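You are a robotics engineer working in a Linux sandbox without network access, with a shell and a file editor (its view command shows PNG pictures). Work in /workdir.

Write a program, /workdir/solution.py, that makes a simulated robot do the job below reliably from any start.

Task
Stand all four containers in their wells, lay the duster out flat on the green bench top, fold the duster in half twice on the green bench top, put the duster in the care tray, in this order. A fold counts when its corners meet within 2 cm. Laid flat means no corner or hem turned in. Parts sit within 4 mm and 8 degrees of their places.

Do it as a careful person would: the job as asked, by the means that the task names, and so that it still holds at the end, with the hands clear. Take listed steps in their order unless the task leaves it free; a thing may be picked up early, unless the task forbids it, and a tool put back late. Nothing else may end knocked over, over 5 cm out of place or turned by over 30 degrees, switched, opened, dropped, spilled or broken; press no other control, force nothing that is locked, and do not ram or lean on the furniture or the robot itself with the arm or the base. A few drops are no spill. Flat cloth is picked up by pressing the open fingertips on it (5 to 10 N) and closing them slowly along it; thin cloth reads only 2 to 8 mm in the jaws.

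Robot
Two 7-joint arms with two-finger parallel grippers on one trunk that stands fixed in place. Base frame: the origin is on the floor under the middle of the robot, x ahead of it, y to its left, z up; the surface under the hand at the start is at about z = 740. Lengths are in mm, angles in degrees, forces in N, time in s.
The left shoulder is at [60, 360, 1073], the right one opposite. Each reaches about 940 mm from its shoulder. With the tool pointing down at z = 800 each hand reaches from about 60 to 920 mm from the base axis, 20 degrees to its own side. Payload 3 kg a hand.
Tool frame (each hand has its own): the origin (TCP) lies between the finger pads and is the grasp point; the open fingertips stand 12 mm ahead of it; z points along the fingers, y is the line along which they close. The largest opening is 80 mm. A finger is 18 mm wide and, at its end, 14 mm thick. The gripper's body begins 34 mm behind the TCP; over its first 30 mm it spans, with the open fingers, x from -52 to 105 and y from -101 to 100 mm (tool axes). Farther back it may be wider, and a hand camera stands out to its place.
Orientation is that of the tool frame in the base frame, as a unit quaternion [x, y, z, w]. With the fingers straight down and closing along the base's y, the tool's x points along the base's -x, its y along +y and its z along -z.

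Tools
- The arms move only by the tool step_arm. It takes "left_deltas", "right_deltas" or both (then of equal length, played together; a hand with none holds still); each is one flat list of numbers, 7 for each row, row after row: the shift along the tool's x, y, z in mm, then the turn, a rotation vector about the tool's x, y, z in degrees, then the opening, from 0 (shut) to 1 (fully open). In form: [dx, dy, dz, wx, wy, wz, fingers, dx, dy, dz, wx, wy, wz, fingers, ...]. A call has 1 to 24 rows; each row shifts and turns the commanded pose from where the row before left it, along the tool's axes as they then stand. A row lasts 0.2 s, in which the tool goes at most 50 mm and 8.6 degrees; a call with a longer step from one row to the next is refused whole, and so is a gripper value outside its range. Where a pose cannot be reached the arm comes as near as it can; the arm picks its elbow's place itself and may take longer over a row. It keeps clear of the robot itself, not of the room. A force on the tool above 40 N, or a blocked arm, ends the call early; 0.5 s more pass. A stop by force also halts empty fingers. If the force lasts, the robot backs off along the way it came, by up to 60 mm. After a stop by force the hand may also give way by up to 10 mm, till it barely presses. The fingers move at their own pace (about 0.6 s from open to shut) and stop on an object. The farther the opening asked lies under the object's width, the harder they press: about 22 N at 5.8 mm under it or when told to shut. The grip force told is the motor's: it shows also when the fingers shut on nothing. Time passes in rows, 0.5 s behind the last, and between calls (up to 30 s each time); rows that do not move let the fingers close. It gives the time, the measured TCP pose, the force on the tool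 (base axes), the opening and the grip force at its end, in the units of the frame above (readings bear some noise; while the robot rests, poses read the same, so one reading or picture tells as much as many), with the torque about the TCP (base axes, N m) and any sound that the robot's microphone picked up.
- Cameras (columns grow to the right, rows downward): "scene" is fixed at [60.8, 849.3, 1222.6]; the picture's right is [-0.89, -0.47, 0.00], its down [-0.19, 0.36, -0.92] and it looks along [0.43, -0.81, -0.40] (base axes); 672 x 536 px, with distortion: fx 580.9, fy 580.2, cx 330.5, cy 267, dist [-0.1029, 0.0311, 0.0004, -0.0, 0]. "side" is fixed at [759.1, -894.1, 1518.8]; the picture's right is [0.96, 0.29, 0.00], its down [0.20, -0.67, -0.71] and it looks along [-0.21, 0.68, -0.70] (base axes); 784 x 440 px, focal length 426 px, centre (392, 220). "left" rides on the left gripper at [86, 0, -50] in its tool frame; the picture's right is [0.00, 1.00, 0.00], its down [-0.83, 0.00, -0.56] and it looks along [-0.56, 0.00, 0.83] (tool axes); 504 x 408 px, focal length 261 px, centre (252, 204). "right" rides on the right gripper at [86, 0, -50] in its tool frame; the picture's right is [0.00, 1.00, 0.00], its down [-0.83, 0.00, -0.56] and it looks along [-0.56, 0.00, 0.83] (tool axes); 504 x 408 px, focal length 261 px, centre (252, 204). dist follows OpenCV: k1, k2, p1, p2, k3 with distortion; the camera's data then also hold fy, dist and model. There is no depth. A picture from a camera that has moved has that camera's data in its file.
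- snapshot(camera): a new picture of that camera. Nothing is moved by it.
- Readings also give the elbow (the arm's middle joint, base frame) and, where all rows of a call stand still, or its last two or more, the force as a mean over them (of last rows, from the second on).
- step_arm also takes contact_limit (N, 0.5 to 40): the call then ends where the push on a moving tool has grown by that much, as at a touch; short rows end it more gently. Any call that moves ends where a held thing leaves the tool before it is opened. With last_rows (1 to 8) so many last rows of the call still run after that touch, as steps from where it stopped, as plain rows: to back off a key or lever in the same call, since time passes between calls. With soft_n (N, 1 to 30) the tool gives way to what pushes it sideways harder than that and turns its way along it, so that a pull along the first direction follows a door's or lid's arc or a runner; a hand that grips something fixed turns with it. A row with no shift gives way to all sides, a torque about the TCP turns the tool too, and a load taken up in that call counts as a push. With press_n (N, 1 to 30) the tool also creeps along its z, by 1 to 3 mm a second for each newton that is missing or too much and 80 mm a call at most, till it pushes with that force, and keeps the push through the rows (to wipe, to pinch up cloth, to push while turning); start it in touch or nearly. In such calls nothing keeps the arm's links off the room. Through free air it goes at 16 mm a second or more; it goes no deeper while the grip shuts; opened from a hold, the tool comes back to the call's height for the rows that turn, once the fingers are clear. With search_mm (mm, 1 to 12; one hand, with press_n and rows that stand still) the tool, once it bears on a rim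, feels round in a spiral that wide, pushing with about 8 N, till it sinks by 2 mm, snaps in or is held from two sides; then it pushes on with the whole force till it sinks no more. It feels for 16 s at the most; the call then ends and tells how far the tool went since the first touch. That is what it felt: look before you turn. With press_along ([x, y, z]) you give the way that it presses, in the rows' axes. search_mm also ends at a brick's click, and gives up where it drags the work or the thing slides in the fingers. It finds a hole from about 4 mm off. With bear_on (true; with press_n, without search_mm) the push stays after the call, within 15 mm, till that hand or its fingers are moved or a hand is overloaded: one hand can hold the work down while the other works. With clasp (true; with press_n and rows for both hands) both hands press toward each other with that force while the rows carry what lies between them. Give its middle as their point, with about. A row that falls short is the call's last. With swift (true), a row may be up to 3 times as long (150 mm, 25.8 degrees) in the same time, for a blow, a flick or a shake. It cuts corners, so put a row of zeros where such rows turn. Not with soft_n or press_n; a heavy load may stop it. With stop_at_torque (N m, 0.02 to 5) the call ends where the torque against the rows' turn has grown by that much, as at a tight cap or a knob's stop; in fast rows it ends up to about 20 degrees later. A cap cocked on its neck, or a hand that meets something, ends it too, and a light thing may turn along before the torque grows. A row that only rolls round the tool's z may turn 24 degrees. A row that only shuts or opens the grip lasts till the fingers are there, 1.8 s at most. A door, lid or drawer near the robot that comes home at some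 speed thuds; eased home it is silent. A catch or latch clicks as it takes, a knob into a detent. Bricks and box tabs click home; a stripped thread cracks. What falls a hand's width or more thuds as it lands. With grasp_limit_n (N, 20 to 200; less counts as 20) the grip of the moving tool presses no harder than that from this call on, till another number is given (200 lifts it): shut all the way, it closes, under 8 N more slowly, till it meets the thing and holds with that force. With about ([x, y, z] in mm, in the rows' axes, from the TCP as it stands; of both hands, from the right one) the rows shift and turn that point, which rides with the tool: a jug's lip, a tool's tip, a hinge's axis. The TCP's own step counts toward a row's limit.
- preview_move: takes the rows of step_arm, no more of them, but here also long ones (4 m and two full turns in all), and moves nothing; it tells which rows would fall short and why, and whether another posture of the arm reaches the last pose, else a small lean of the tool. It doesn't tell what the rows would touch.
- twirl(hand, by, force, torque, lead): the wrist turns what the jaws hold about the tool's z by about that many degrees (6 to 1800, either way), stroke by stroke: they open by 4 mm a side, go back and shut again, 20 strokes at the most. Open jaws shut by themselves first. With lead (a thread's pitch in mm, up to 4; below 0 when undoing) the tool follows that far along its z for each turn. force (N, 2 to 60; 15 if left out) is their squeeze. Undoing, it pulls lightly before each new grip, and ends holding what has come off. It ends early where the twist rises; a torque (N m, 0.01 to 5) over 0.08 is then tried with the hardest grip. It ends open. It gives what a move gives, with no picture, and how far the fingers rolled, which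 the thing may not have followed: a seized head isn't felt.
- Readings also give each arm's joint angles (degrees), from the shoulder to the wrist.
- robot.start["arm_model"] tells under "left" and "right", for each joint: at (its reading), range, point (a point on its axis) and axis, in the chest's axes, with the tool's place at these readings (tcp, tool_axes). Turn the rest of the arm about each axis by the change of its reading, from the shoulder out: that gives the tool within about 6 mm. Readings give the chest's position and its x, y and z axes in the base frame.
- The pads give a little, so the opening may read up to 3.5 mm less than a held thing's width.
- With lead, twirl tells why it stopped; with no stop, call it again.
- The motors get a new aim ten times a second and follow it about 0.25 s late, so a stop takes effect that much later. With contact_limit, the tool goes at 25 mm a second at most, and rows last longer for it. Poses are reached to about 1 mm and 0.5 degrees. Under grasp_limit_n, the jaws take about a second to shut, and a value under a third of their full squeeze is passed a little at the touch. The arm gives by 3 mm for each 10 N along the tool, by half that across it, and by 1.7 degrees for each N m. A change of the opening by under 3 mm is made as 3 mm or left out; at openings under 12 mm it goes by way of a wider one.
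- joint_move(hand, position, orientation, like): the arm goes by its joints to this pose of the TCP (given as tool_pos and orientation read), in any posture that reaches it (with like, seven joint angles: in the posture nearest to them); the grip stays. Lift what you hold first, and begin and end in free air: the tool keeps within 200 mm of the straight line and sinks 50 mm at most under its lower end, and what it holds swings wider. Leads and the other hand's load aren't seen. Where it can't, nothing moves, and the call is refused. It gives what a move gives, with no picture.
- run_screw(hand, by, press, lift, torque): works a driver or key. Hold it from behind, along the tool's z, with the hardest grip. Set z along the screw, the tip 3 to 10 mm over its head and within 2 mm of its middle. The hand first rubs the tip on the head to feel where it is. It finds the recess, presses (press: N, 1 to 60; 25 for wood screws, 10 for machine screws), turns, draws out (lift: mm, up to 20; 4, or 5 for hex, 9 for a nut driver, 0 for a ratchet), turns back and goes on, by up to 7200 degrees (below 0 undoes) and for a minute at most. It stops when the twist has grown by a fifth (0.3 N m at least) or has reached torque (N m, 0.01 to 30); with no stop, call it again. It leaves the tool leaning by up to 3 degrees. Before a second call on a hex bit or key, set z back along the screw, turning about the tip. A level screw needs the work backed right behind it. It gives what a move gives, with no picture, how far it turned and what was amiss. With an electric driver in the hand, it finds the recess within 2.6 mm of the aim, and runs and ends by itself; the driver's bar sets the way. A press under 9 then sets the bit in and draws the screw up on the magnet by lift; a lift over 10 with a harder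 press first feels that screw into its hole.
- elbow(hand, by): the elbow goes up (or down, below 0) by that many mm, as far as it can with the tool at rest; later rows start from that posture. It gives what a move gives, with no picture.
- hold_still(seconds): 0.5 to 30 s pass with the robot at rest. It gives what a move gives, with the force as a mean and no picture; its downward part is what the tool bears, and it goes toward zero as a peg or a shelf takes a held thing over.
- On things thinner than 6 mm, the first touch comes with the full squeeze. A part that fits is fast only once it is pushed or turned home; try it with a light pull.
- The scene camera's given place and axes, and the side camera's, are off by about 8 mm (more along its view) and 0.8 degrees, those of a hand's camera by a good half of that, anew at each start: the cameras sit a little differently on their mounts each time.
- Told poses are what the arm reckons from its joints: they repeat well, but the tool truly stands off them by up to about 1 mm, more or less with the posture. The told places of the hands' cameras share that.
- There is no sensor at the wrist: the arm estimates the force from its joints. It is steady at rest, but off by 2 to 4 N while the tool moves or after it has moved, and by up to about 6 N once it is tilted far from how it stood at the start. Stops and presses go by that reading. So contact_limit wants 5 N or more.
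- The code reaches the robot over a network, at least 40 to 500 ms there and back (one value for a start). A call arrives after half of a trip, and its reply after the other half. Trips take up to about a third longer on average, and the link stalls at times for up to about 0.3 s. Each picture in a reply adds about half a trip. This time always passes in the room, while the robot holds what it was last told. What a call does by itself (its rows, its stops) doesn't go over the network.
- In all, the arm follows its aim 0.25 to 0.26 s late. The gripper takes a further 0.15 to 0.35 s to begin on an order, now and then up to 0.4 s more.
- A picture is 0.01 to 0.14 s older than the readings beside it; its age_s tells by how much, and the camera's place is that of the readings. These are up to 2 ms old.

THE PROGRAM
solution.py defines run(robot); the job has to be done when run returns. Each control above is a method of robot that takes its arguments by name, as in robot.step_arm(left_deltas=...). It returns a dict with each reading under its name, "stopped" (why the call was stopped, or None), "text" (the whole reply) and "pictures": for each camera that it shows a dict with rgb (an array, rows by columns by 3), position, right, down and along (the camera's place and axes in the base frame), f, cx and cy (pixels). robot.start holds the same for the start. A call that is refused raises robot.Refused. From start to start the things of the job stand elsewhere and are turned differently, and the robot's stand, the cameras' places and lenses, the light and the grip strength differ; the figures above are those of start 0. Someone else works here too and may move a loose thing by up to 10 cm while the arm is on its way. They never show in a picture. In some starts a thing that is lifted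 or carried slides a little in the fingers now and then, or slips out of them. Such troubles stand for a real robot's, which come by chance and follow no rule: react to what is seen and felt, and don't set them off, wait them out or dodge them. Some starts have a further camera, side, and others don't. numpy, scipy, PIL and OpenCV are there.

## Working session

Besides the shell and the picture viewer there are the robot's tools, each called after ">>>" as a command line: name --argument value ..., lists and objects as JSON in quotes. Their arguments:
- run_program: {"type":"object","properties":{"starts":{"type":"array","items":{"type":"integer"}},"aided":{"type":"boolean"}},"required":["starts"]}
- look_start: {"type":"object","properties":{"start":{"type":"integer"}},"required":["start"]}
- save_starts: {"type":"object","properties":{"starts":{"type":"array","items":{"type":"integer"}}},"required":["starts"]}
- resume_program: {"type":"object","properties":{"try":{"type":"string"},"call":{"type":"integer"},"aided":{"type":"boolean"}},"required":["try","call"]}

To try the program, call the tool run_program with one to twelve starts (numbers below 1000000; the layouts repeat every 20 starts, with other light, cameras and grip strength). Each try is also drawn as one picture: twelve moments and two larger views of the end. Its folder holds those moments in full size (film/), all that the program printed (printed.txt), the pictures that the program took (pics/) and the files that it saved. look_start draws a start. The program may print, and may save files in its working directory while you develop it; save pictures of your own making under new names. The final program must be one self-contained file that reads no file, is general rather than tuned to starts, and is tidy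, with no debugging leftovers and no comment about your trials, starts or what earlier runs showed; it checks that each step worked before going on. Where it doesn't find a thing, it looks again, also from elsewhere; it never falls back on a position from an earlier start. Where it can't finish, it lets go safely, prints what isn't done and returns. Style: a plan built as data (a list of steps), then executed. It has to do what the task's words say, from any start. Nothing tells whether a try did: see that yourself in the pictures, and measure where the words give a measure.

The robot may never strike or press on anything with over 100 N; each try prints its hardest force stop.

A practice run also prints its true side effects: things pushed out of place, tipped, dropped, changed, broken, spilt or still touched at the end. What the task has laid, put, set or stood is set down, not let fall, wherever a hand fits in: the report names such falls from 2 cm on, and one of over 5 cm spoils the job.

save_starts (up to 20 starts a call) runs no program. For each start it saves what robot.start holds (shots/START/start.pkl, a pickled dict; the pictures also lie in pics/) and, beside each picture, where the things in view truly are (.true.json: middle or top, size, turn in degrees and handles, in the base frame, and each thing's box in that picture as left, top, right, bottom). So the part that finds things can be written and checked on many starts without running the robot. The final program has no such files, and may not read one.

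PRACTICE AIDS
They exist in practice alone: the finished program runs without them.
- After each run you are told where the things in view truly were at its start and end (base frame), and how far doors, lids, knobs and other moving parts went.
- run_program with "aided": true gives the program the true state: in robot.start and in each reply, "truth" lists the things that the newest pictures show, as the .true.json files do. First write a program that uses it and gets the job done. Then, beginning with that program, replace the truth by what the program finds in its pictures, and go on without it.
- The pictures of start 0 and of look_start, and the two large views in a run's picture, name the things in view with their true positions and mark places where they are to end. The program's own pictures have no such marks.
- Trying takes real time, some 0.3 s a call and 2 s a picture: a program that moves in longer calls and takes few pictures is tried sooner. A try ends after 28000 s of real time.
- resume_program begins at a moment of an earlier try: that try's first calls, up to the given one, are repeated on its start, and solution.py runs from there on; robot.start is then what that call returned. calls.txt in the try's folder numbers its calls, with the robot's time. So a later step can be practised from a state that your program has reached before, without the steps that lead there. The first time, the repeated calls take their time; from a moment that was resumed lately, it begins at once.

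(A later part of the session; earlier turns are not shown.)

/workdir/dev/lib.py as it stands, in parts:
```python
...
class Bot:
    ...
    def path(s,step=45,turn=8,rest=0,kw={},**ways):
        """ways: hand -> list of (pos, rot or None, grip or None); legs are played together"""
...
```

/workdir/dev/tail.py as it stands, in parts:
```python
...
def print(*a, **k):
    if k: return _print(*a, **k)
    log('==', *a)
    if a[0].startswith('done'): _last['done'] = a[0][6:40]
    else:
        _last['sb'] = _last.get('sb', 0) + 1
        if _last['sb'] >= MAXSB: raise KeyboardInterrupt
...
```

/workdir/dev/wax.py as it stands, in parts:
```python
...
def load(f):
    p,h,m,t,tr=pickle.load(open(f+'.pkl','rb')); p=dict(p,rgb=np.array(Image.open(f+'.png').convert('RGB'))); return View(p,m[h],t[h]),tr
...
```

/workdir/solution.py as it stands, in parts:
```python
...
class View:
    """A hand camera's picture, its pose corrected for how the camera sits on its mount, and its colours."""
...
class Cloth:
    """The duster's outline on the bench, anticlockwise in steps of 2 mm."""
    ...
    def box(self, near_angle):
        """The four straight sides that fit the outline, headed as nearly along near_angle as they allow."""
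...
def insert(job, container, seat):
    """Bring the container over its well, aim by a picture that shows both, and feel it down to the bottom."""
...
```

View /workdir/dev/v.png

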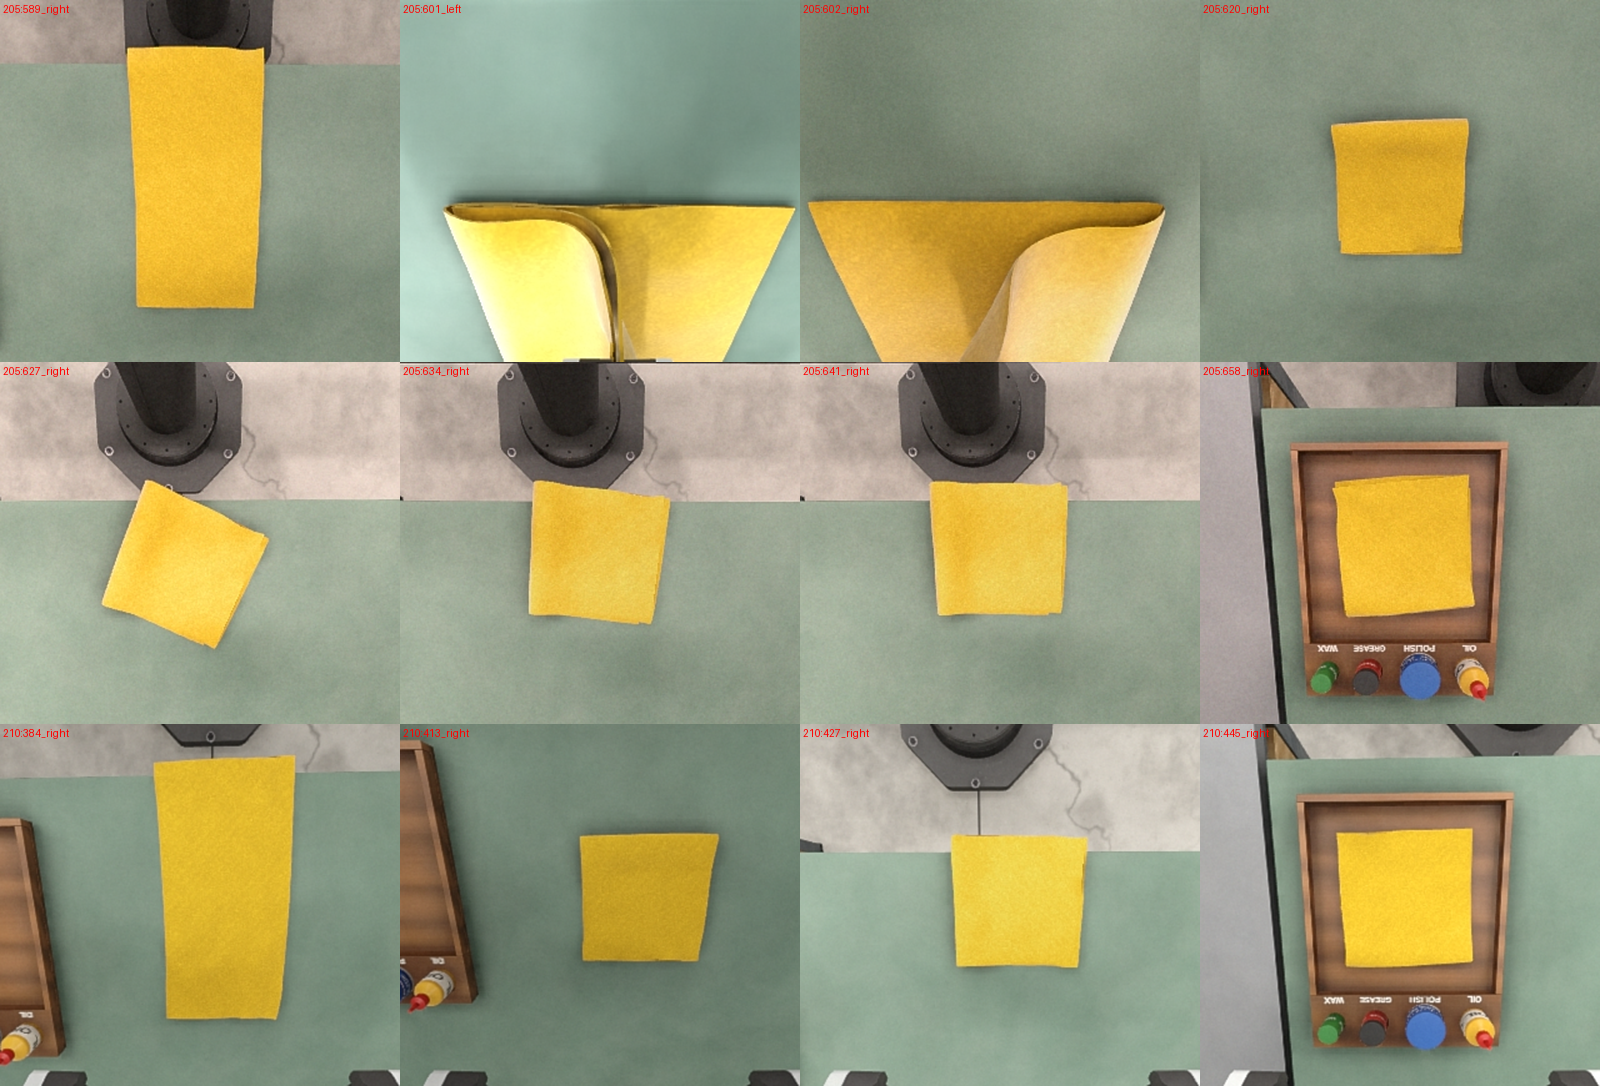

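```bash
cd /workdir; cat src/b_view.py; cat runs/116_start205/pics/620_right.json; cat src/f_bench.py | sed -n 1,168p
```

```text
# ---------------------------------------------------------------- pictures

class View:
    """A hand camera's picture, its pose corrected for how the camera sits on its mount, and its colours."""

    def __init__(self, picture, mount, bench_tint=None):
        self.rgb = np.asarray(picture["rgb"], np.float32)
        self.focal = picture["f"]
        self.centre = np.array([picture["cx"], picture["cy"]])
        self.told_place = np.array(picture["position"], float)
        self.told_axes = np.array([picture["right"], picture["down"], picture["along"]], float).T
        self.seat(mount)
        self.sort_colours(bench_tint)

    def seat(self, mount):
        self.place = self.told_place + self.told_axes @ mount[:3]
        self.axes = self.told_axes @ Rotation.from_rotvec(mount[3:], degrees=True).as_matrix()

    def sort_colours(self, tint):
        """Colours are judged against the bench's own, which takes out exposure and cast."""
        logs = np.log(cv2.GaussianBlur(self.rgb, (0, 0), 0.8) + 6)
        chroma = logs[..., ::2] - logs[..., 1:2]
        sample = chroma[::3, ::3].reshape(-1, 2)
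        if tint is None:
            tint = np.median(sample[sample[:, 0] < np.percentile(sample[:, 0], 15)], 0)
        for _ in range(3):
            alike = norm(sample - tint) < 0.06
            if alike.mean() > 0.05:
                tint = np.median(sample[alike], 0)
        self.tint = tint
        u, v = np.moveaxis(chroma - tint, -1, 0)
        bench = np.hypot(u, v) < 0.07
        yellow = (v < -0.11) & (u > 0.02) & (u < 0.25 - 0.25 * v)
        red = (u > 0.5) & (v > -0.25 * u)
        self.masks = {
            "bench": bench, "yellow": yellow, "red": red,
            "wood": (u > 0.24) & (v < 0.03) & ~yellow & ~red,
            "blue": (v > 0.24) & (u < 0.12),
            "green": (u < -0.1) & (v < -0.06),
            "grey": (np.hypot(u - 0.13, v - 0.09) < 0.12) & ~bench,
        }

    def project(self, points):
        local = (np.asarray(points, float) - self.place) @ self.axes
        return self.centre + self.focal * local[..., :2] / np.maximum(local[..., 2:], 1e-3)

    def rays(self, pixels):
        return at((np.asarray(pixels, float) - self.centre) / self.focal, 1.0) @ self.axes.T

    def on_plane(self, pixels, z):
        rays = self.rays(pixels)
        return (self.place + rays * (z - self.place[2]) / np.minimum(rays[..., 2:], -1e-3))[..., :2]

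    def shows(self, pixels, margin=3):
        height, width = self.rgb.shape[:2]
        return (abs(pixels[..., 0] - width / 2) < width / 2 - margin) & (abs(pixels[..., 1] - height / 2) < height / 2 - margin)

    @staticmethod
    def sample(image, pixels):
        where = [pixels[..., 1] - 0.5, pixels[..., 0] - 0.5]
        if image.ndim == 2:
            return map_coordinates(image.astype(np.float32), where, order=1, mode="nearest")
        return np.stack([map_coordinates(image[..., k], where, order=1, mode="nearest") for k in range(3)], -1)

    def find_edges(self, pixels, outward, reach, inside=None, outside=None):
        """Slide each pixel along its normal to the strongest edge; gives the new pixels and the edges' strength.

        With masks given, only edges count that have those colours on their inner and outer side.
        """
        steps = np.arange(-reach - 3, reach + 3.01, 0.5)
        probes = pixels[:, None] + outward[:, None] * steps[:, None]
        slope = norm(gaussian_filter1d(self.sample(self.rgb, probes), 1.6, axis=1, order=1)) * 2
        score = slope[:, 6:-6].copy()
        if inside is not None:
            score *= self.sample(inside, probes[:, :-12]) > 0.5
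        if outside is not None:
            score *= self.sample(outside, probes[:, 12:]) > 0.5
        rows, best = np.arange(len(pixels)), score.argmax(1) + 6
        low, peak, high = (slope[rows, best + k] for k in (-1, 0, 1))
        shift = steps[best] + 0.25 * (low - high) / np.minimum(low - 2 * peak + high, -1e-6)
        found = pixels + outward * shift[:, None]
        valid = (peak >= np.maximum(low, high)) & self.shows(found)
        return found, score.max(1) * valid


def bench_pixels(view):
    """The bench top's points in this picture."""
    mask = cv2.morphologyEx(view.masks["bench"].astype(np.uint8), cv2.MORPH_OPEN, np.ones((5, 5), np.uint8))
    count, labels, stats, _ = cv2.connectedComponentsWithStats(mask)
    rows, columns = np.nonzero(np.isin(labels, [k for k in range(1, count) if stats[k, 4] > 4000]))
    return view.on_plane(np.stack([columns, rows], -1) + 0.5, BENCH_Z)


def bench_edge(view, outward, position):
    """Two pixels far apart on the bench's edge that faces outward, sought near position; None if too little shows."""
    outward = np.array(outward, float)
    line = at(abs(outward) * position + np.outer(np.arange(-1100, 1100, 4), across(outward)), BENCH_Z)
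    pixels = view.project(line)
    normals = across(unit(view.project(line + at(across(outward), 0)) - pixels))
    normals *= np.sign(np.sum(normals * (view.project(line + at(outward, 0)) - pixels), -1))[:, None]
    seen = view.shows(pixels)
    if seen.sum() < 20 or (view.place - line[0])[:2] @ outward > 0:
        return None
    found, strength = view.find_edges(pixels[seen], normals[seen], 18, view.masks["bench"], ~view.masks["bench"])
    found = found[strength > 4]
    if len(found) < 20:
        return None
    middle, direction, on_line = fit_line(found)
    span = np.percentile((found[on_line] - middle) @ direction, [5, 95])
    return middle + np.outer(span, direction) if on_line.sum() >= 20 and np.ptp(span) > 90 else None

{"position": [553.3, -5.1, 1160.8], "right": [-0.0026, 1.0, -0.0027], "down": [0.9781, 0.0031, 0.208], "along": [0.208, -0.002, -0.9781], "f": 261.3, "cx": 252.0, "cy": 204.0, "age_s": 0.024}

# ---------------------------------------------------------------- knowing the bench

def camera_pose(camera, yaw, pitch):
    rotation = attitude(yaw, pitch)
    return Pose(np.array(camera, float) - rotation.apply(CAMERA_ON_TOOL), rotation, FULL_OPENING)


class Job(Arms):
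    """The arms, and what they have seen and done so far."""

    def __init__(self, robot):
        super().__init__(robot)
        self.mounts = {hand: np.zeros(6) for hand in HANDS}
        self.tints = dict.fromkeys(HANDS)
        self.front = self.end = self.tray = self.duster_at = self.packet_angle = None
        self.stowed = []
        self.scene = {}                             # where the containers that are still out were last seen
        self.retrying = False                       # whether the step in hand has had a setback
        self.chance = np.random.default_rng(0)      # varies a choice, so that a second try differs from the first

    def picture(self, hand):
        return View(self.call("snapshot", camera=hand)["pictures"][hand], self.mounts[hand], self.tints[hand])

    def viewpoint(self, hand, xy, height=420, yaw=0):
        """A pose from which the camera has xy in the middle of its free view, from as nearly above as can be."""
        back = unit(SHOULDER[hand][:2] - xy)
        for distance in range(0, 600, 10):
            slant = np.degrees(np.arctan2(-distance * back @ towards(yaw), height))
            pose = camera_pose(at(xy + back * distance, BENCH_Z + height), yaw, slant - 22)
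            if stretch(hand, pose) < WRIST_REACH and pose.place[0] < self.wall - 200:
                break
        return pose

    def look(self, hand, xy, height=420):
        self.travel({hand: self.viewpoint(hand, np.array(xy, float), height)}, rest=1)
        return self.picture(hand)

    def look_with_both(self, poses):
        self.travel(poses, rest=1)
        return {hand: self.picture(hand) for hand in HANDS}

    def track_tray(self, view):
        """Update the tray's pose from this picture; gives how far it is from where it was thought to be."""
        known = self.tray
        wells = [container.well for container in CONTAINERS if container not in self.stowed]
        tray, share = fit_tray(view, known, wells)
        if share < 0.45:
            rough = rough_tray(view, (*known.middle - 330, *known.middle + 330), known.angle + np.arange(-40, 41, 4))
            tray, share = fit_tray(view, rough, wells) if rough else (None, 0)
        if share < 0.3:
            raise Setback("the tray is not in sight")
        self.tray = tray
        return norm(tray.spot(TRAY_CORNERS) - known.spot(TRAY_CORNERS)).max()

    def see_tray(self):
        for shift in (0, 120, -120):
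            try:
                view = self.look("right", self.tray.middle + [0, shift], 360)
                self.track_tray(view)
                return view
            except Setback as setback:
                trouble = setback
        raise trouble

    def see_duster(self, hand=None, z=BENCH_Z + 2):
        """The duster's outline; the camera follows it up until all of it is in the picture."""
        others = [np.array([self.front + 250, y]) for y in (self.middle_y(260), self.end - 150, self.tray.middle[1])]
        cloth = None
        for height in (420, 440, 460, 460, 460):
            looker = hand or ("left" if self.duster_at[1] > 40 else "right")
            if not hand:
                self.park(OTHER[looker])
            view = self.look(looker, self.duster_at, height)
            try:
                cloth = Cloth(view, z)
            except Setback:
                self.duster_at = others[0]
                others = others[1:] + others[:1]
                continue
            self.duster_at = (cloth.outline.min(0) + cloth.outline.max(0)) / 2
            if cloth.whole or height == 460:
                return cloth
        raise Setback("the duster is not in sight")

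    def middle_y(self, room, least=0.0):
        """Where to work: before the robot's middle, but with so much room to the tray."""
        return max(least, self.tray.spot(TRAY_CORNERS)[:, 1].max() + room)

    def well(self, container):
        return self.tray.spot(container.well[:2])

    def obstacles(self, sightings=()):
        """Points on the tray, on the containers in it, and on the sighted ones, given as (container, sighting)."""
        rim = np.linspace(TRAY_CORNERS, np.roll(TRAY_CORNERS, 1, 0), 50).reshape(-1, 2)
        block = np.stack(np.meshgrid(np.arange(80, 150, 8), np.arange(-120, 121, 8)), -1).reshape(-1, 2)
        return np.vstack([at(self.tray.spot(np.vstack([rim, rim * 0.93, block])), TRAY_TOP),
                          *(surface(container, at(self.well(container), TRAY_FLOOR), UP) for container in self.stowed),
                          *(surface(container, seen.foot, seen.axis) for container, seen in sightings)])

    def clearance(self, pose, obstacles):
        """How far the fingers and the gripper's body stay from the obstacles, and the body from bench and wall."""
        inner = pose.opening / 2
        boxes = np.array([BODY, [[-9, inner, -34], [9, inner + 18, FINGERTIP]], [[-9, -inner - 18, -34], [9, -inner, FINGERTIP]]])
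        local = pose.attitude.inv().apply(obstacles - pose.place)
        gaps = norm(np.maximum(np.maximum(boxes[:, :1] - local, local - boxes[:, 1:]), 0))
        corners = pose.place + pose.attitude.apply(HULL)
        return min(gaps.min(), self.wall - 8 - corners[:, 0].max(), corners[:, 2].min() - BENCH_Z)

    def let_go(self):
        """Set down whatever the hands hold, gently, and take them out of the way."""
        self.play({hand: [self.pose(hand)] * 5 for hand in HANDS})
        holding = sorted((hand for hand in HANDS if self.holds(hand)), key=lambda hand: self.place(hand)[2])
        if len(holding) == 2 and self.place(holding[1])[2] - self.place(holding[0])[2] > 60:
            self.go(holding.pop(0), Pose(opening=FULL_OPENING), rest=2)
        for hand in HANDS:
            if hand not in holding:
                self.park(hand)
        if holding and len(self.stowed) == len(CONTAINERS):
            self.put_down_duster(holding)
        elif holding:
            self.touch(holding[0], at([0, 0], BENCH_Z + 14 - self.place(holding[0])[2]))
            self.play(self.tracks({holding[0]: [Pose(opening=min(self.width(holding[0]) + 24, FULL_OPENING))]}, 30, 2))
        for hand in holding:
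            self.park(hand)

    def put_down_duster(self, hands):
        """Lower the duster that these hands hold and let it go; if it hangs, draw it out well on the bench."""
        middle = np.mean([self.place(hand) for hand in hands], 0)
        landing = np.array([np.clip(middle[0], self.front + 170, self.front + 250), self.middle_y(170, -120)])
        hangs, ways = middle[2] > BENCH_Z + 130, {}
        for hand in hands:
            place, upright = self.place(hand), attitude(yaw_of(hand, self.pose(hand).attitude))
            over = place + at(landing - middle[:2], 0) * hangs + [0, 130 * (len(hands) - 1) * hangs, 0]
            down = at(over + [0, 220 * (2 - len(hands)) * hangs, 0], min(place[2], TRAY_TOP + 20))
            ways[hand] = [Pose(at(over, min(place[2], 1130))), leaning(hand, Pose(down, upright)), Pose(opening=FULL_OPENING)]
        self.play(self.tracks(ways, 30, 3))
        self.rise(hands, 150)


def survey(job):
    """Find the bench's edges and the tray, and learn from several views of them how the hand cameras sit."""
    views = job.look_with_both({hand: camera_pose([400, SIDE[hand] * 260, 1160], 0, -22) for hand in HANDS})
    bench = np.vstack([bench_pixels(view) for view in views.values()])
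    if len(bench) < 20000:
        raise Setback("the bench is not in sight")
    front, end = np.percentile(bench[:, 0], 0.2), np.percentile(bench[:, 1], 99.8)

    views = job.look_with_both({hand: job.viewpoint(hand, np.array([front + 220, y])) for hand, y in (("left", end - 200), ("right", -330))})
    job.tints = {hand: view.tint for hand, view in views.items()}
    job.wall = np.percentile(bench_pixels(views["left"])[:, 0], 99.7)
    tray = rough_tray(views["right"], (front - 30, -800, job.wall, 100), range(-24, 25, 4))
    if tray is None:
        raise Setback("the tray is not in sight")
    tray = fit_tray(views["right"], tray, [container.well for container in CONTAINERS])[0]

    lanes = {"left": max(end - 140, 200), "right": min(tray.middle[1] + 60, -200)}
    shots = [views]
    for inward, z, yaw in SURVEY_VIEWS:
        shots.append(job.look_with_both({hand: camera_pose([min(front + inward, 720 if yaw < 0 else 620), y, z], -SIDE[hand] * yaw, -22)
                                         for hand, y in lanes.items()}))
    fits = {hand: fit_mount([views[hand] for views in shots], front, end, tray) for hand in HANDS}
    job.mounts = {hand: fit[0] for hand, fit in fits.items()}
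    job.front, job.end = np.mean([fit[1] for fit in fits.values()]), fits["left"][2]
    job.tray = tray
    job.track_tray(shots[0]["right"])
    job.duster_at = np.array([job.front + 250, job.middle_y(200)])
```

```bash
cd /workdir; cat dev/tail.py; cat dev/x_res.py; python dev/f4.py 108 109 110 111 112 113 114 115
```

```text
# ================================================================ DEV TAIL
import os, json, time, traceback, pickle, sys
from PIL import Image
np.set_printoptions(precision=1, suppress=True, linewidth=220)
_LOG = open("log.txt", "a", buffering=1); _J = [None]; _T = {}; _T0 = time.time(); _last = {}
FULL = {'wax stick': 'wax stick', 'grease tub': 'grease tub', 'polish pot': 'metal polish pot', 'oil bottle': 'light oil bottle'}
def log(*a): print(f"{_J[0].reading.get('clock', 0):5.0f} #{_last.get('n', 0)}", *a, file=_LOG)
def _wrap(owner, name, after=None, before=None):
    f = owner[name] if isinstance(owner, dict) else getattr(owner, name)
    def g(*a, **k):
        if before: before(*a, **k)
        r = f(*a, **k)
        if after:
            try: after(r, *a, **k)
            except Exception as e: log("logerr", name, repr(e))
        return r
    owner.__setitem__(name, g) if isinstance(owner, dict) else setattr(owner, name, g)
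G = globals()
def _call(r, job, tool, **k):
    _last['n'] = _last.get('n', 0) + 1
    for t in r.get('truth') or []: _T[t['name'] + ('_top' if 'top' in t else '')] = t
    if r.get('stopped') and 'as much as was asked' not in r['stopped']: log('  STOP', r['stopped'][:110], job.place('left'), job.place('right'))
    if tool == 'snapshot':
        p = dict(r['pictures'][k['camera']]); Image.fromarray(p.pop('rgb')).save(f"s{_last['n']:03d}.png")
        pickle.dump((p, k['camera'], job.mounts, job.tints, r.get('truth')), open(f"s{_last['n']:03d}.pkl", 'wb'))
    if tool in ('joint_move', 'elbow'): log('  ', tool, k['hand'], r[k['hand'] + '_joint angles'], job.place(k['hand']))
    if 'out of reach' in r.get('text', ''): log('  REACH', [l[:170] for l in r['text'].split('\n') if 'out of reach' in l], *[f"{job.place(h).round()} q {np.round(job.reading[h + '_joint angles']).astype(int)}" for h in HANDS])
    if r.get('sound'): log('  sound', r['sound'])
    if time.time() - _T0 > LIMIT: raise KeyboardInterrupt
_wrap(Arms, 'call', _call)
_wrap(Job, '__init__', lambda r, job, robot: _J.__setitem__(0, job))
def dtruth():
    d = _T.get('duster')
    if not d: return ''
    C = np.array(d['own_corners']); s = norm(C - np.roll(C, -1, 0))
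    return f"T {' '.join('(%d,%d,%d)' % tuple(c) for c in C - [0, 0, 740])} sides {s.round()} max {norm(C[:, None] - C).max():.0f} open {d['lies_open']} top {d['top_z'] - 740:.0f}"
_n = [0]
def plan_picture(view, cloth, tag):
    c = (cloth.outline.min(0) + cloth.outline.max(0)) / 2
    X, Y = np.meshgrid(c[0] + np.arange(220, -220, -1.), c[1] + np.arange(220, -220, -1.), indexing='ij')
    uv = view.project(at(np.stack([X, Y], -1), 742)).astype(np.float32)
    im = cv2.remap(view.rgb, uv[..., 0] - .5, uv[..., 1] - .5, cv2.INTER_LINEAR).clip(0, 255).astype(np.uint8)
    px = lambda q: (int(round(c[1] + 220 - q[1])), int(round(c[0] + 220 - q[0])))
    for k in cloth.corners(): cv2.circle(im, px(cloth.outline[k]), 6, (0, 0, 255), 1)
    if 'duster' in _T:
        for i, q in enumerate(_T['duster']['own_corners']): cv2.circle(im, px(q), 2, (255, 0, 0), -1)
    _n[0] += 1; cv2.putText(im, f"{_n[0]} {tag} t{_J[0].reading['clock']:.0f}", (4, 434), 0, .6, (255, 255, 255), 1)
    Image.fromarray(im).save(f"d{_n[0]:02d}.png")
def _cloth(r, cloth, view, z=742):
    tag = [f.name for f in traceback.extract_stack() if f.name not in ('g', '_cloth', '__init__', 'see_duster')][-1]
    plan_picture(view, cloth, tag); b = cloth.box(0)
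    pickle.dump(cloth.outline, open(f"o{_n[0]:02d}.pkl", "wb"))
    log(f"cloth {_n[0]} {tag} whole {int(cloth.whole)} area {cloth.area / 316 ** 2:.2f} L {b.lengths} W {b.widths} ang {b.angle:.1f} stray {b.stray:.1f} blunt {b.blunt.max():.1f} hems {len(cloth.hems())} near {b.corners[[0, 3], 0] - _J[0].front}", dtruth())
_wrap(Cloth, '__init__', _cloth)
def _survey(job):
    log('survey front %.1f end %.1f wall %.1f' % (job.front, job.end, job.wall), 'tray', job.tray.middle, round(job.tray.angle, 2), 'T', _T.get('care tray', {}).get('centre'), 'mounts', *[m.round(2).tolist() for m in job.mounts.values()])
def _sight(r, job, view, c):
    t = _T.get(FULL[c.name], {})
    if r: log(f"  sight {c.name} {r.foot} {'' if r.stands else 'LYING %.0f' % heading(r.axis)} {r.match:.2f} T {t.get('centre')} {t.get('tilt') or ''}")
    else: log('  sight', c.name, 'none', t.get('centre'))
_wrap(G, 'sight', _sight)
_wrap(G, 'pick_up', lambda r, job, g, c, s: log('  picked w', job.width(g.hand)), lambda job, g, c, s: log('pick', c.name, g.hand, g.pose.place, 'yaw %.0f' % yaw_of(g.hand, g.pose.attitude), 'lean %.0f' % np.degrees(np.arccos(min(1,-g.pose.attitude.apply(UP)[2]))), g.stands, 'merit %.0f' % g.merit))
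_wrap(G, 'set_down', lambda r, job, h, c, p: log('  set down', p.place, 'yaw %.0f' % yaw_of(h, p.attitude)))
def _held(r, job, view, c, seat):
    t = _T.get(FULL[c.name], {})
    log('  held seat', seat, 'foot-tcp', r - job.place('right'), 'mid', r + UP * c.height / 2, 'T', t.get('centre'), t.get('tilt'), 'well', job.well(c), 'lift %.1f' % job.tray.lift, 'share %.2f' % _last['share'])
_wrap(G, 'held_foot', _held)
_wrap(G, 'fit_tray', lambda r, *a: _last.__setitem__('share', r[1]))
_wrap(Arms, 'touch', lambda r, job, h, s, f=6: log('  touch', r, job.place(h), job.reading[h + '_contact_force']))
_wrap(G, 'stands_in_well', lambda r, job, v, c: log('  in well', c.name, r, _T.get(FULL[c.name], {}).get('centre'), _T.get(FULL[c.name], {}).get('tilt'), 'tray', _T.get('care tray', {}).get('centre')))
_wrap(G, 'pinch', lambda r, job, s: log('  pinched', [job.width(h) for h in s]), lambda job, s: log('pinch', {h: (q.round().tolist(), round(heading(r))) for h, (q, r) in s.items()}))
_wrap(G, 'lay', None, lambda job, way, span, *a: log('lay', way, 'span %.0f' % span, rel((job.place('left') + job.place('right')) / 2)))
def rel(p):
    d = _T.get('duster'); return str((np.array(d['own_corners']) - p).round().astype(int).tolist()).replace(' ', '') if d else None
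_wrap(G, 'see_hanging', lambda r, job, h: log('hang', h, 'L %.0f' % (job.place(h) - lowest(r))[2], 'tip', lowest(r) - job.place(h), 'wid', [np.ptp(layer(r, lowest(r)[2] + k), axis=0)[:2].astype(int).tolist() for k in (60, 70, 80)], rel(job.place(h))))
_wrap(G, 'take_in_air', lambda r, job, h, spot: log('  air', h, r, job.width(h), rel(spot), 'q', np.round(job.reading[h + '_joint angles']).astype(int)))
_wrap(G, 'scoop', lambda r, job, hs, t: log('  scooped', [job.width(h) for h in hs]))
_wrap(G, 'slide', None, lambda job, c, *r: log('slide', c[0], '->', c[-1]))
_wrap(G, 'silhouette', lambda r, job, h: log('  sil yaw %.0f' % yaw_of(h, job.pose(h).attitude), [int(np.ptp(layer(r, lowest(r)[2] + k)[:, 0])) for k in (30, 50, 75)], rel(job.place(h))))
_print = print
def print(*a, **k):
    if k: return _print(*a, **k)
    log('==', *a)
    if a[0].startswith('done'): _last['done'] = a[0][6:40]
    else:
        _last['sb'] = _last.get('sb', 0) + 1
        if _last['sb'] >= MAXSB: raise KeyboardInterrupt
def _state(job):
    with open('state.pkl', 'ab') as f: pickle.dump((_last['n'], {k: getattr(job, k) for k in ('mounts', 'tints', 'front', 'end', 'wall', 'duster_at', 'packet_angle')}, (job.tray.middle, job.tray.angle), len(job.stowed)), f)
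for _i, _s in enumerate(PLAN):
    def _do(job, f=_s.do, i=_i):
        f(job)
        if i == 0: _survey(job)
        _state(job)
    object.__setattr__(_s, 'do', _do)
def resume(folder, done):
    """begin after so many finished steps of that try"""
    with open(f'/workdir/runs/{folder}/state.pkl', 'rb') as f: st = [pickle.load(f) for _ in range(done)][-1]
    def setup(r, job, robot):
        vars(job).update(st[1]); job.tray = Tray(*st[2]); job.stowed = list(CONTAINERS[:st[3]]); _last['n'] = st[0]
    _wrap(Job, '__init__', setup)
    done_first = [True]
    for s in PLAN[:done]:
        def skip(job, f=s.do, k=[0]):
            k[0] += 1
            if k[0] > 1: f(job)
        object.__setattr__(s, 'do', skip)
_run = run
def run(robot):
    try: _run(robot)
    except KeyboardInterrupt: _print('TIME')
    except Exception: log(traceback.format_exc()); _print(traceback.format_exc()[-100:])
    _print(f"last done: {_last.get('done')}; setbacks {_last.get('sb', 0)}; end {_J[0].reading['clock']:.0f}s real {time.time() - _T0:.0f}s cpu {time.process_time():.0f}")
LIMIT = 3000; MAXSB = 8
_move = Arms.move
def _mv(job, ways, *a, **k):
    try: _move(job, ways, *a, **k)
    except Setback as e:
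        if 'short' in str(e): log('  SHORT', job.reading['text'][:900].replace('\n', ' | '))
        raise
Arms.move = _mv
def load_state(job, folder, done):
    with open(f'/workdir/runs/{folder}/state.pkl', 'rb') as f: st = [pickle.load(f) for _ in range(done)][-1]
    vars(job).update(st[1]); job.tray = Tray(*st[2]); job.stowed = list(CONTAINERS[:st[3]])
def st(job, tag=''):
    log(tag, *[f"{h[0]} {job.place(h).round(1)} F {job.reading[h + '_contact_force']} w {job.width(h)} q {np.round(job.reading[h + '_joint angles']).astype(int)}" for h in HANDS])
def _tr(c):
    t = _T.get(FULL[c.name], {}); return f"T {t.get('centre')} tilt {t.get('tilt')}"
_wrap(G, 'inspect', lambda r, job, c, s: log(f"  inspect {c.name} mid {r.middle(c)} axis {r.axis.round(2).tolist()} m {r.match:.2f}", _tr(c)))
_wrap(G, 'find_again', lambda r, v, c, s: log(f"  again {c.name} mid {r.middle(c)} m {r.match:.2f} was {s.match:.2f}", _tr(c)))
_wrap(G, 'draw_clear', lambda r, job, c, s: log('  drawn clear', job.place('right'), job.place('left')))
def resume_by_clock(table):
    global run
    inner = run
    def run(robot):
        G['_T0'] = time.time()
        resume(*table[min(table, key=lambda t: abs(t - robot.start['clock']))]); inner(robot)
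108:92 over(bot,top) [19. 19.] dy 1 z [-2  3] depth [11 17] drag [5 5] end x(outer,inner,far0,far1) [-5  6  0 -3] y [-2 -3 -1  0] L [157.7 165.7] spread 11
108:93 over(bot,top) [18. 17.] dy 1 z [0 1] depth [15 17] drag [3 4] end x(outer,inner,far0,far1) [ 4 10  0  0] y [1 1 0 0] L [160.3 163.8] spread 10
108:94 over(bot,top) [16. 16.] dy 1 z [-2  0] depth [12 15] drag [6 7] end x(outer,inner,far0,far1) [-4  1  0 -2] y [-3 -3  0  0] L [159.7 162.4] spread 11
108:95 over(bot,top) [17. 17.] dy 2 z [-4 -2] depth [14 17] drag [8 8] end x(outer,inner,far0,far1) [ 0  4  0 -1] y [-6 -2  0  0] L [159.3 161.5] spread 8
108:96 over(bot,top) [17. 16.] dy 3 z [1 2] depth [15 17] drag [6 6] end x(outer,inner,far0,far1) [ 4  7 -2  0] y [ 0  2 -1  0] L [160.8 161.9] spread 10
108:97 over(bot,top) [19. 18.] dy 1 z [-7  2] depth [13 15] drag [4 5] end x(outer,inner,far0,far1) [ 4  9 -3  0] y [-2  0  0 -1] L [158.6 163.5] spread 12
108:99 over(bot,top) [16. 12.] dy 2 z [1 2] depth [15 15] drag [7 6] end x(outer,inner,far0,far1) [ 1  6 -1  0] y [-2  1 -1  0] L [157.4 161.9] spread 8
108:120 over(bot,top) [18. 18.] dy 2 z [-4 -1] depth [13 14] drag [5 5] end x(outer,inner,far0,far1) [-3  8  0 -3] y [-9 -6 -1  0] L [154.6 164.1] spread 13
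108:128 over(bot,top) [17. 17.] dy 2 z [-3  2] depth [17 17] drag [6 6] end x(outer,inner,far0,far1) [ 2  7  0 -5] y [-1  1  0  0] L [156.9 163.6] spread 12
108:129 over(bot,top) [18. 18.] dy 2 z [-2  2] depth [17 18] drag [6 6] end x(outer,inner,far0,far1) [ 5 10  0 -2] y [-1 -1 -1  0] L [159.  162.3] spread 12
```

```bash
cd /workdir; cat > dev/f6.py <<'E'
import sys,glob,json,numpy as np
sys.path.insert(0,'/workdir')
from PIL import Image
import solution as S
np.set_printoptions(precision=1,suppress=True,linewidth=200)
for d in sorted(glob.glob(f'/workdir/runs/{sys.argv[1]}_start*')):
    fs=sorted(glob.glob(d+'/pics/*_*.png'),key=lambda f:int(f.split('/')[-1].split('_')[0]))[-13:]
    print(d[-3:])
    for f in fs:
        p=json.load(open(f[:-4]+'.json')); p['rgb']=np.array(Image.open(f).convert('RGB'))
        if p['position'][2]<1050: continue
        v=S.View(p,np.zeros(6))
        tray=p['position'][1]<-200
        try: c=S.Cloth(v,752 if tray else 744)
        except Exception as e: continue
        if not c.whole or c.area>35000 or c.area<18000: continue
        b=c.box(30)
        print('  ',f.split('/')[-1][:-4],'T' if tray else ' ','mid',b.middle,'ang %.0f'%b.angle,'L',b.lengths,'W',b.widths,'stray %.1f'%b.stray,b.blunt)
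E
python dev/f6.py 116
```

```text
200
   1199_right   mid [607.4  -3. ] ang -3 L [155.3 161.2] W [155.8 154.5] stray 1.3 [1.  3.3 1.9 1.4]
   1203_right   mid [607.4  -3.1] ang -3 L [154.3 161.6] W [156.  154.4] stray 1.7 [1.7 2.8 1.8 1.3]
   1205_right   mid [607.4  -3. ] ang -3 L [155.1 161.2] W [156.1 153.9] stray 1.7 [1.5 2.6 1.9 1.1]
   1212_right   mid [449.4  91.9] ang -0 L [155.6 153.9] W [162.8 155.3] stray 1.5 [3.  1.2 3.4 2.1]
   1227_right T mid [ 555.6 -348.7] ang -1 L [157.6 152.8] W [154.7 155.2] stray 1.6 [1.6 2.6 2.2 1.4]
   1229_right T mid [ 555. -349.] ang -1 L [158.5 152.4] W [155.2 155.4] stray 1.7 [2.5 2.9 2.3 1.6]
   1231_right T mid [ 555.8 -348.6] ang -1 L [158.1 152.6] W [154.5 155.5] stray 1.6 [2.1 3.1 2.3 0.6]
201
   545_right   mid [655.3  17.2] ang 3 L [157.6 161.9] W [157.5 156.8] stray 1.2 [2.  3.  3.2 2.3]
   549_right   mid [655.6  16.7] ang 3 L [158.  161.8] W [157.8 157. ] stray 1.2 [1.9 3.  2.3 2.5]
   551_right   mid [655.6  16.9] ang 3 L [157.8 161.8] W [157.6 157.1] stray 1.1 [2.3 3.5 3.3 2.2]
   558_right   mid [523.5  99.6] ang -8 L [155.6 156.7] W [161.8 158.4] stray 1.3 [2.9 2.1 2.8 2.8]
   566_right   mid [507.3 102.8] ang -1 L [155.3 156.5] W [162.  158.9] stray 1.3 [3.  2.2 3.1 3.6]
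   580_right T mid [ 608.4 -497.9] ang -2 L [156.1 157.6] W [159.8 157.2] stray 1.1 [2.6 4.  3.1 5.3]
   582_right T mid [ 608.6 -497.9] ang -2 L [156.5 158. ] W [160.3 157.7] stray 1.4 [3.1 3.8 3.  5.1]
   584_right T mid [ 608.5 -497.8] ang -2 L [156.1 157.5] W [159.9 157.3] stray 1.1 [2.9 4.1 3.  5.2]
202
   367_right   mid [642.3  -0.2] ang 2 L [154.1 159.5] W [158.9 156.4] stray 2.0 [1.  1.1 2.6 3.2]
   371_right   mid [642.9  -0.8] ang 2 L [154.9 159.2] W [159.1 156.2] stray 1.7 [1.3 1.9 2.  3.1]
   373_right   mid [642.3   0. ] ang 1 L [153.9 159.6] W [159.  156.6] stray 1.7 [0.8 0.8 2.5 3.1]
   380_right   mid [491.2  92.3] ang 0 L [157.9 155.1] W [160.  155.9] stray 1.6 [3.3 1.5 1.3 4. ]
   396_right T mid [ 597.2 -396.7] ang -1 L [154.4 155.4] W [157.6 158.8] stray 1.5 [3.6 2.1 2.3 0.7]
   398_right T mid [ 597.  -396.7] ang -1 L [154.4 155. ] W [157.7 158.6] stray 1.3 [3.6 2.3 2.5 0.7]
   400_right T mid [ 596.9 -396.5] ang -1 L [154.4 155.5] W [157.8 158.9] stray 1.5 [4.  2.3 2.2 0.8]
203
   306_right   mid [568.7   5.1] ang -2 L [159.7 165.2] W [161.6 158.3] stray 1.0 [1.4 1.3 4.2 1.4]
   310_right   mid [568.3   5.3] ang -2 L [159.6 165.3] W [161.4 157.9] stray 1.1 [1.4 1.3 3.4 1.5]
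   312_right   mid [568.9   5.1] ang -2 L [159.4 164.9] W [161.2 157.8] stray 1.2 [1.2 1.1 3.8 1.8]
   320_right   mid [411.1 100.3] ang -0 L [160.9 158.4] W [164.8 160.4] stray 1.7 [2.2 1.2 2.  4.2]
   335_right T mid [ 512.9 -344.1] ang 3 L [162.6 160.7] W [162.  160.8] stray 1.8 [3.6 4.4 2.5 4.4]
   337_right T mid [ 513.2 -344.1] ang 3 L [162.2 161.2] W [162.  160.1] stray 1.7 [4.1 4.5 2.9 4.9]
   339_right T mid [ 512.8 -343.8] ang 3 L [162.4 160.9] W [162.  160.7] stray 1.8 [3.6 4.2 2.5 4.8]
204
   346_right   mid [605.8   1.3] ang -2 L [157.5 161.1] W [158.9 158.1] stray 1.7 [1.6 2.4 3.  2.2]
   351_right   mid [605.7   1.4] ang -2 L [157.4 161.1] W [159.  157.7] stray 1.8 [1.4 3.  2.8 2.6]
   353_right   mid [605.7   1.4] ang -2 L [157.6 161. ] W [158.9 157.8] stray 1.9 [1.5 3.  2.7 2.5]
   360_right   mid [453.4  97. ] ang -1 L [160.4 154.8] W [160.6 158.6] stray 1.8 [3.5 2.1 2.8 3.5]
   375_right T mid [ 555.9 -347.9] ang -2 L [158.3 156.3] W [162.3 160.8] stray 2.0 [2.6 3.2 1.4 2.6]
   378_right T mid [ 556.5 -348.9] ang -2 L [159.  155.9] W [162.9 159.8] stray 2.6 [2.6 3.3 1.5 2. ]
   380_right T mid [ 555.9 -348.2] ang -2 L [158.6 156.3] W [162.4 160.8] stray 1.1 [2.8 3.1 1.3 2.2]
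205
   613_right   mid [559.4  -5.3] ang 1 L [161.2 167. ] W [162.6 157.8] stray 2.2 [1.2 3.5 2.3 3. ]
   618_right   mid [559.3  -5.5] ang 1 L [161.7 167.2] W [162.7 157.9] stray 2.2 [1.5 3.3 1.8 3.1]
   620_right   mid [559.3  -5.4] ang 1 L [161.7 167.2] W [162.5 158. ] stray 2.0 [1.8 3.8 1.7 3.2]
   627_right   mid [428.6  68.8] ang 66 L [162. 167.] W [163.5 157.8] stray 2.6 [1.6 2.9 2.6 3.6]
   634_right   mid [411.   83.5] ang -6 L [162.4 157.7] W [166.9 162.9] stray 2.3 [2.7 1.5 3.8 2.8]
   641_right   mid [405.3  87. ] ang -0 L [162.1 158. ] W [167.  162.6] stray 2.1 [2.9 0.9 4.5 3.1]
   656_right T mid [ 502.  -395.2] ang 4 L [166.6 157.9] W [158.8 164.9] stray 2.2 [3.5 5.2 0.8 1.4]
   658_right T mid [ 503.  -394.9] ang 4 L [167. 159.] W [159. 164.] stray 1.8 [3.3 5.6 1.3 2.7]
   660_right T mid [ 502.3 -395.3] ang 3 L [166.4 157.9] W [159.1 164.7] stray 2.5 [3.3 5.1 1.1 1.4]
206
   431_right   mid [495.5  18.9] ang 4 L [159.1 165.1] W [162.9 161.7] stray 1.0 [1.  2.6 2.1 2.2]
   435_right   mid [495.4  19.1] ang 4 L [159.4 165.2] W [163.3 161.9] stray 0.8 [1.1 3.1 2.2 2.3]
   437_right   mid [495.5  19.1] ang 4 L [159.4 165.1] W [163.2 161.7] stray 0.8 [1.  2.8 2.3 2.3]
   445_right   mid [349.2 107.8] ang -0 L [163.4 162.2] W [165.3 159.8] stray 3.7 [2.9 1.4 3.6 1.5]
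   460_right T mid [ 445.5 -344.1] ang 2 L [160.3 162.5] W [166.2 162.8] stray 1.7 [3.8 3.4 2.5 4.3]
   462_right T mid [ 445.8 -343.2] ang 2 L [159.3 162.2] W [165.9 162. ] stray 1.8 [3.9 3.7 2.7 4.7]
   464_right T mid [ 445.8 -343.9] ang 2 L [160.5 162.7] W [165.9 163.5] stray 1.7 [3.7 3.3 2.7 4.3]
207
   371_right   mid [610.9   8.4] ang -3 L [156.2 157.8] W [158.3 155.9] stray 2.0 [2.2 2.1 3.2 2.5]
   376_right   mid [610.9   8.6] ang -3 L [155.8 157.8] W [158.  155.7] stray 2.0 [1.7 1.5 3.3 2.8]
   378_right   mid [611.2   8.5] ang -3 L [156.  158.4] W [158.1 155.5] stray 1.0 [1.7 1.7 3.1 2.8]
   385_right   mid [459.3 103.8] ang -1 L [157.3 154.9] W [158.  157.7] stray 1.2 [3.4 1.8 2.  3.1]
   400_right T mid [ 564.  -343.5] ang -2 L [156.4 154.9] W [154.  157.4] stray 1.1 [3.  2.8 2.6 1.4]
   402_right T mid [ 564.4 -344. ] ang -2 L [156.8 156. ] W [155.  157.8] stray 1.3 [2.8 3.1 2.3 1.8]
   404_right T mid [ 564.2 -343.6] ang -2 L [156.5 155.1] W [154.  157.7] stray 1.1 [2.5 3.1 2.2 1.7]
208
   685_right   mid [654.9   3. ] ang -0 L [159.9 168.3] W [162.  163.7] stray 2.0 [1.1 2.8 5.  1.9]
   689_right   mid [654.5   2.5] ang -0 L [159.7 168.2] W [161.7 163.4] stray 1.6 [1.7 2.9 4.8 2.1]
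   691_right   mid [654.9   2.6] ang -0 L [159.7 167.7] W [161.5 163.2] stray 1.7 [1.5 3.1 4.6 1.7]
   698_right   mid [496.7  95.5] ang -0 L [162.7 162.2] W [168.6 161.5] stray 2.2 [2.6 1.4 2.8 5.1]
   713_right T mid [ 595.1 -350.2] ang 4 L [162.8 161. ] W [168.3 163.3] stray 1.5 [5.3 2.7 2.8 2.5]
   715_right T mid [ 595.9 -350.1] ang 4 L [162.  160.1] W [167.8 161.8] stray 1.5 [5.4 2.7 3.  2.2]
   717_right T mid [ 594.9 -350.1] ang 4 L [162.8 161.1] W [168.5 163.2] stray 1.4 [5.6 2.6 2.9 2.6]
209
   463_right   mid [560.    3.9] ang -1 L [156.9 162.8] W [160.1 157.5] stray 2.6 [2.3 1.  4.6 2.5]
   467_right   mid [560.3   4. ] ang -1 L [156.3 162.7] W [159.9 157.4] stray 2.7 [2.2 0.2 4.6 2.3]
   469_right   mid [560.5   4. ] ang -1 L [156.6 162.8] W [160.2 157.6] stray 2.6 [2.  0.9 4.5 2.6]
   476_right   mid [407.8  96.6] ang -1 L [158.7 156.9] W [162.8 158.4] stray 2.6 [3.1 1.8 0.9 4.9]
   491_right T mid [ 503.2 -395.8] ang -2 L [160.6 157.9] W [156.7 161.6] stray 1.5 [2.6 3.6 2.9 0.3]
   493_right T mid [ 503.4 -396.3] ang -2 L [161.  158.3] W [157.2 160.9] stray 1.4 [3.1 3.3 2.9 1.4]
   495_right T mid [ 503.1 -395.8] ang -2 L [160.8 158.2] W [157.  161.5] stray 1.5 [2.3 3.5 2.5 0.8]
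210
   406_right   mid [698.3  12.8] ang 0 L [156.6 159.6] W [159.8 156.7] stray 1.7 [1.3 1.  1.8 2.1]
   411_right   mid [698.4  12.8] ang -0 L [156.1 159.9] W [159.6 156.6] stray 1.8 [1.2 0.7 2.3 2.5]
   413_right   mid [698.6  13. ] ang -0 L [156.5 159.3] W [159.6 156.5] stray 1.4 [1.6 1.3 2.  1.9]
   420_right   mid [547.8 106.7] ang 0 L [158.4 155.6] W [162.2 157.9] stray 2.3 [3.4 0.7 1.3 2.4]
   427_right   mid [546.  106.9] ang 0 L [158.5 155.7] W [162.1 158.1] stray 2.2 [3.7 0.6 1.2 2.2]
   443_right T mid [ 647.1 -341.2] ang 2 L [160.6 158.5] W [158.4 158.6] stray 1.6 [1.2 3.6 1.3 0.9]
   445_right T mid [ 646.9 -340. ] ang 3 L [160.2 158.9] W [158.1 158.3] stray 1.3 [1.6 3.6 1.9 1.5]
   447_right T mid [ 646.7 -340.9] ang 3 L [160.2 158.6] W [158.2 158.5] stray 1.9 [1.9 3.6 1.3 0.7]
211
   371_right   mid [455.    5.1] ang -1 L [156.2 160.8] W [159.8 158.8] stray 1.9 [1.  2.8 1.9 3.4]
   376_right   mid [455.   5.] ang -1 L [155.9 161.4] W [159.9 158.2] stray 1.6 [1.4 2.5 1.8 3.9]
   378_right   mid [455.2   5.1] ang -1 L [156.1 161.8] W [159.8 158.2] stray 2.0 [1.5 2.8 2.4 3.5]
   385_right   mid [306.8 101.2] ang -1 L [159.1 158.1] W [161.6 157.7] stray 1.0 [3.2 1.3 2.8 2. ]
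   400_right T mid [ 398.4 -390.9] ang 6 L [160.6 155.7] W [157.7 159.3] stray 1.1 [1.7 4.4 1.1 2.3]
   402_right T mid [ 398.5 -391.2] ang 6 L [160.4 156.1] W [158.2 159.2] stray 1.3 [1.9 4.5 0.8 2.5]
   404_right T mid [ 398.2 -390.7] ang 6 L [160.6 155.6] W [157.6 159.3] stray 1.1 [1.9 4.3 1.4 2.3]
```

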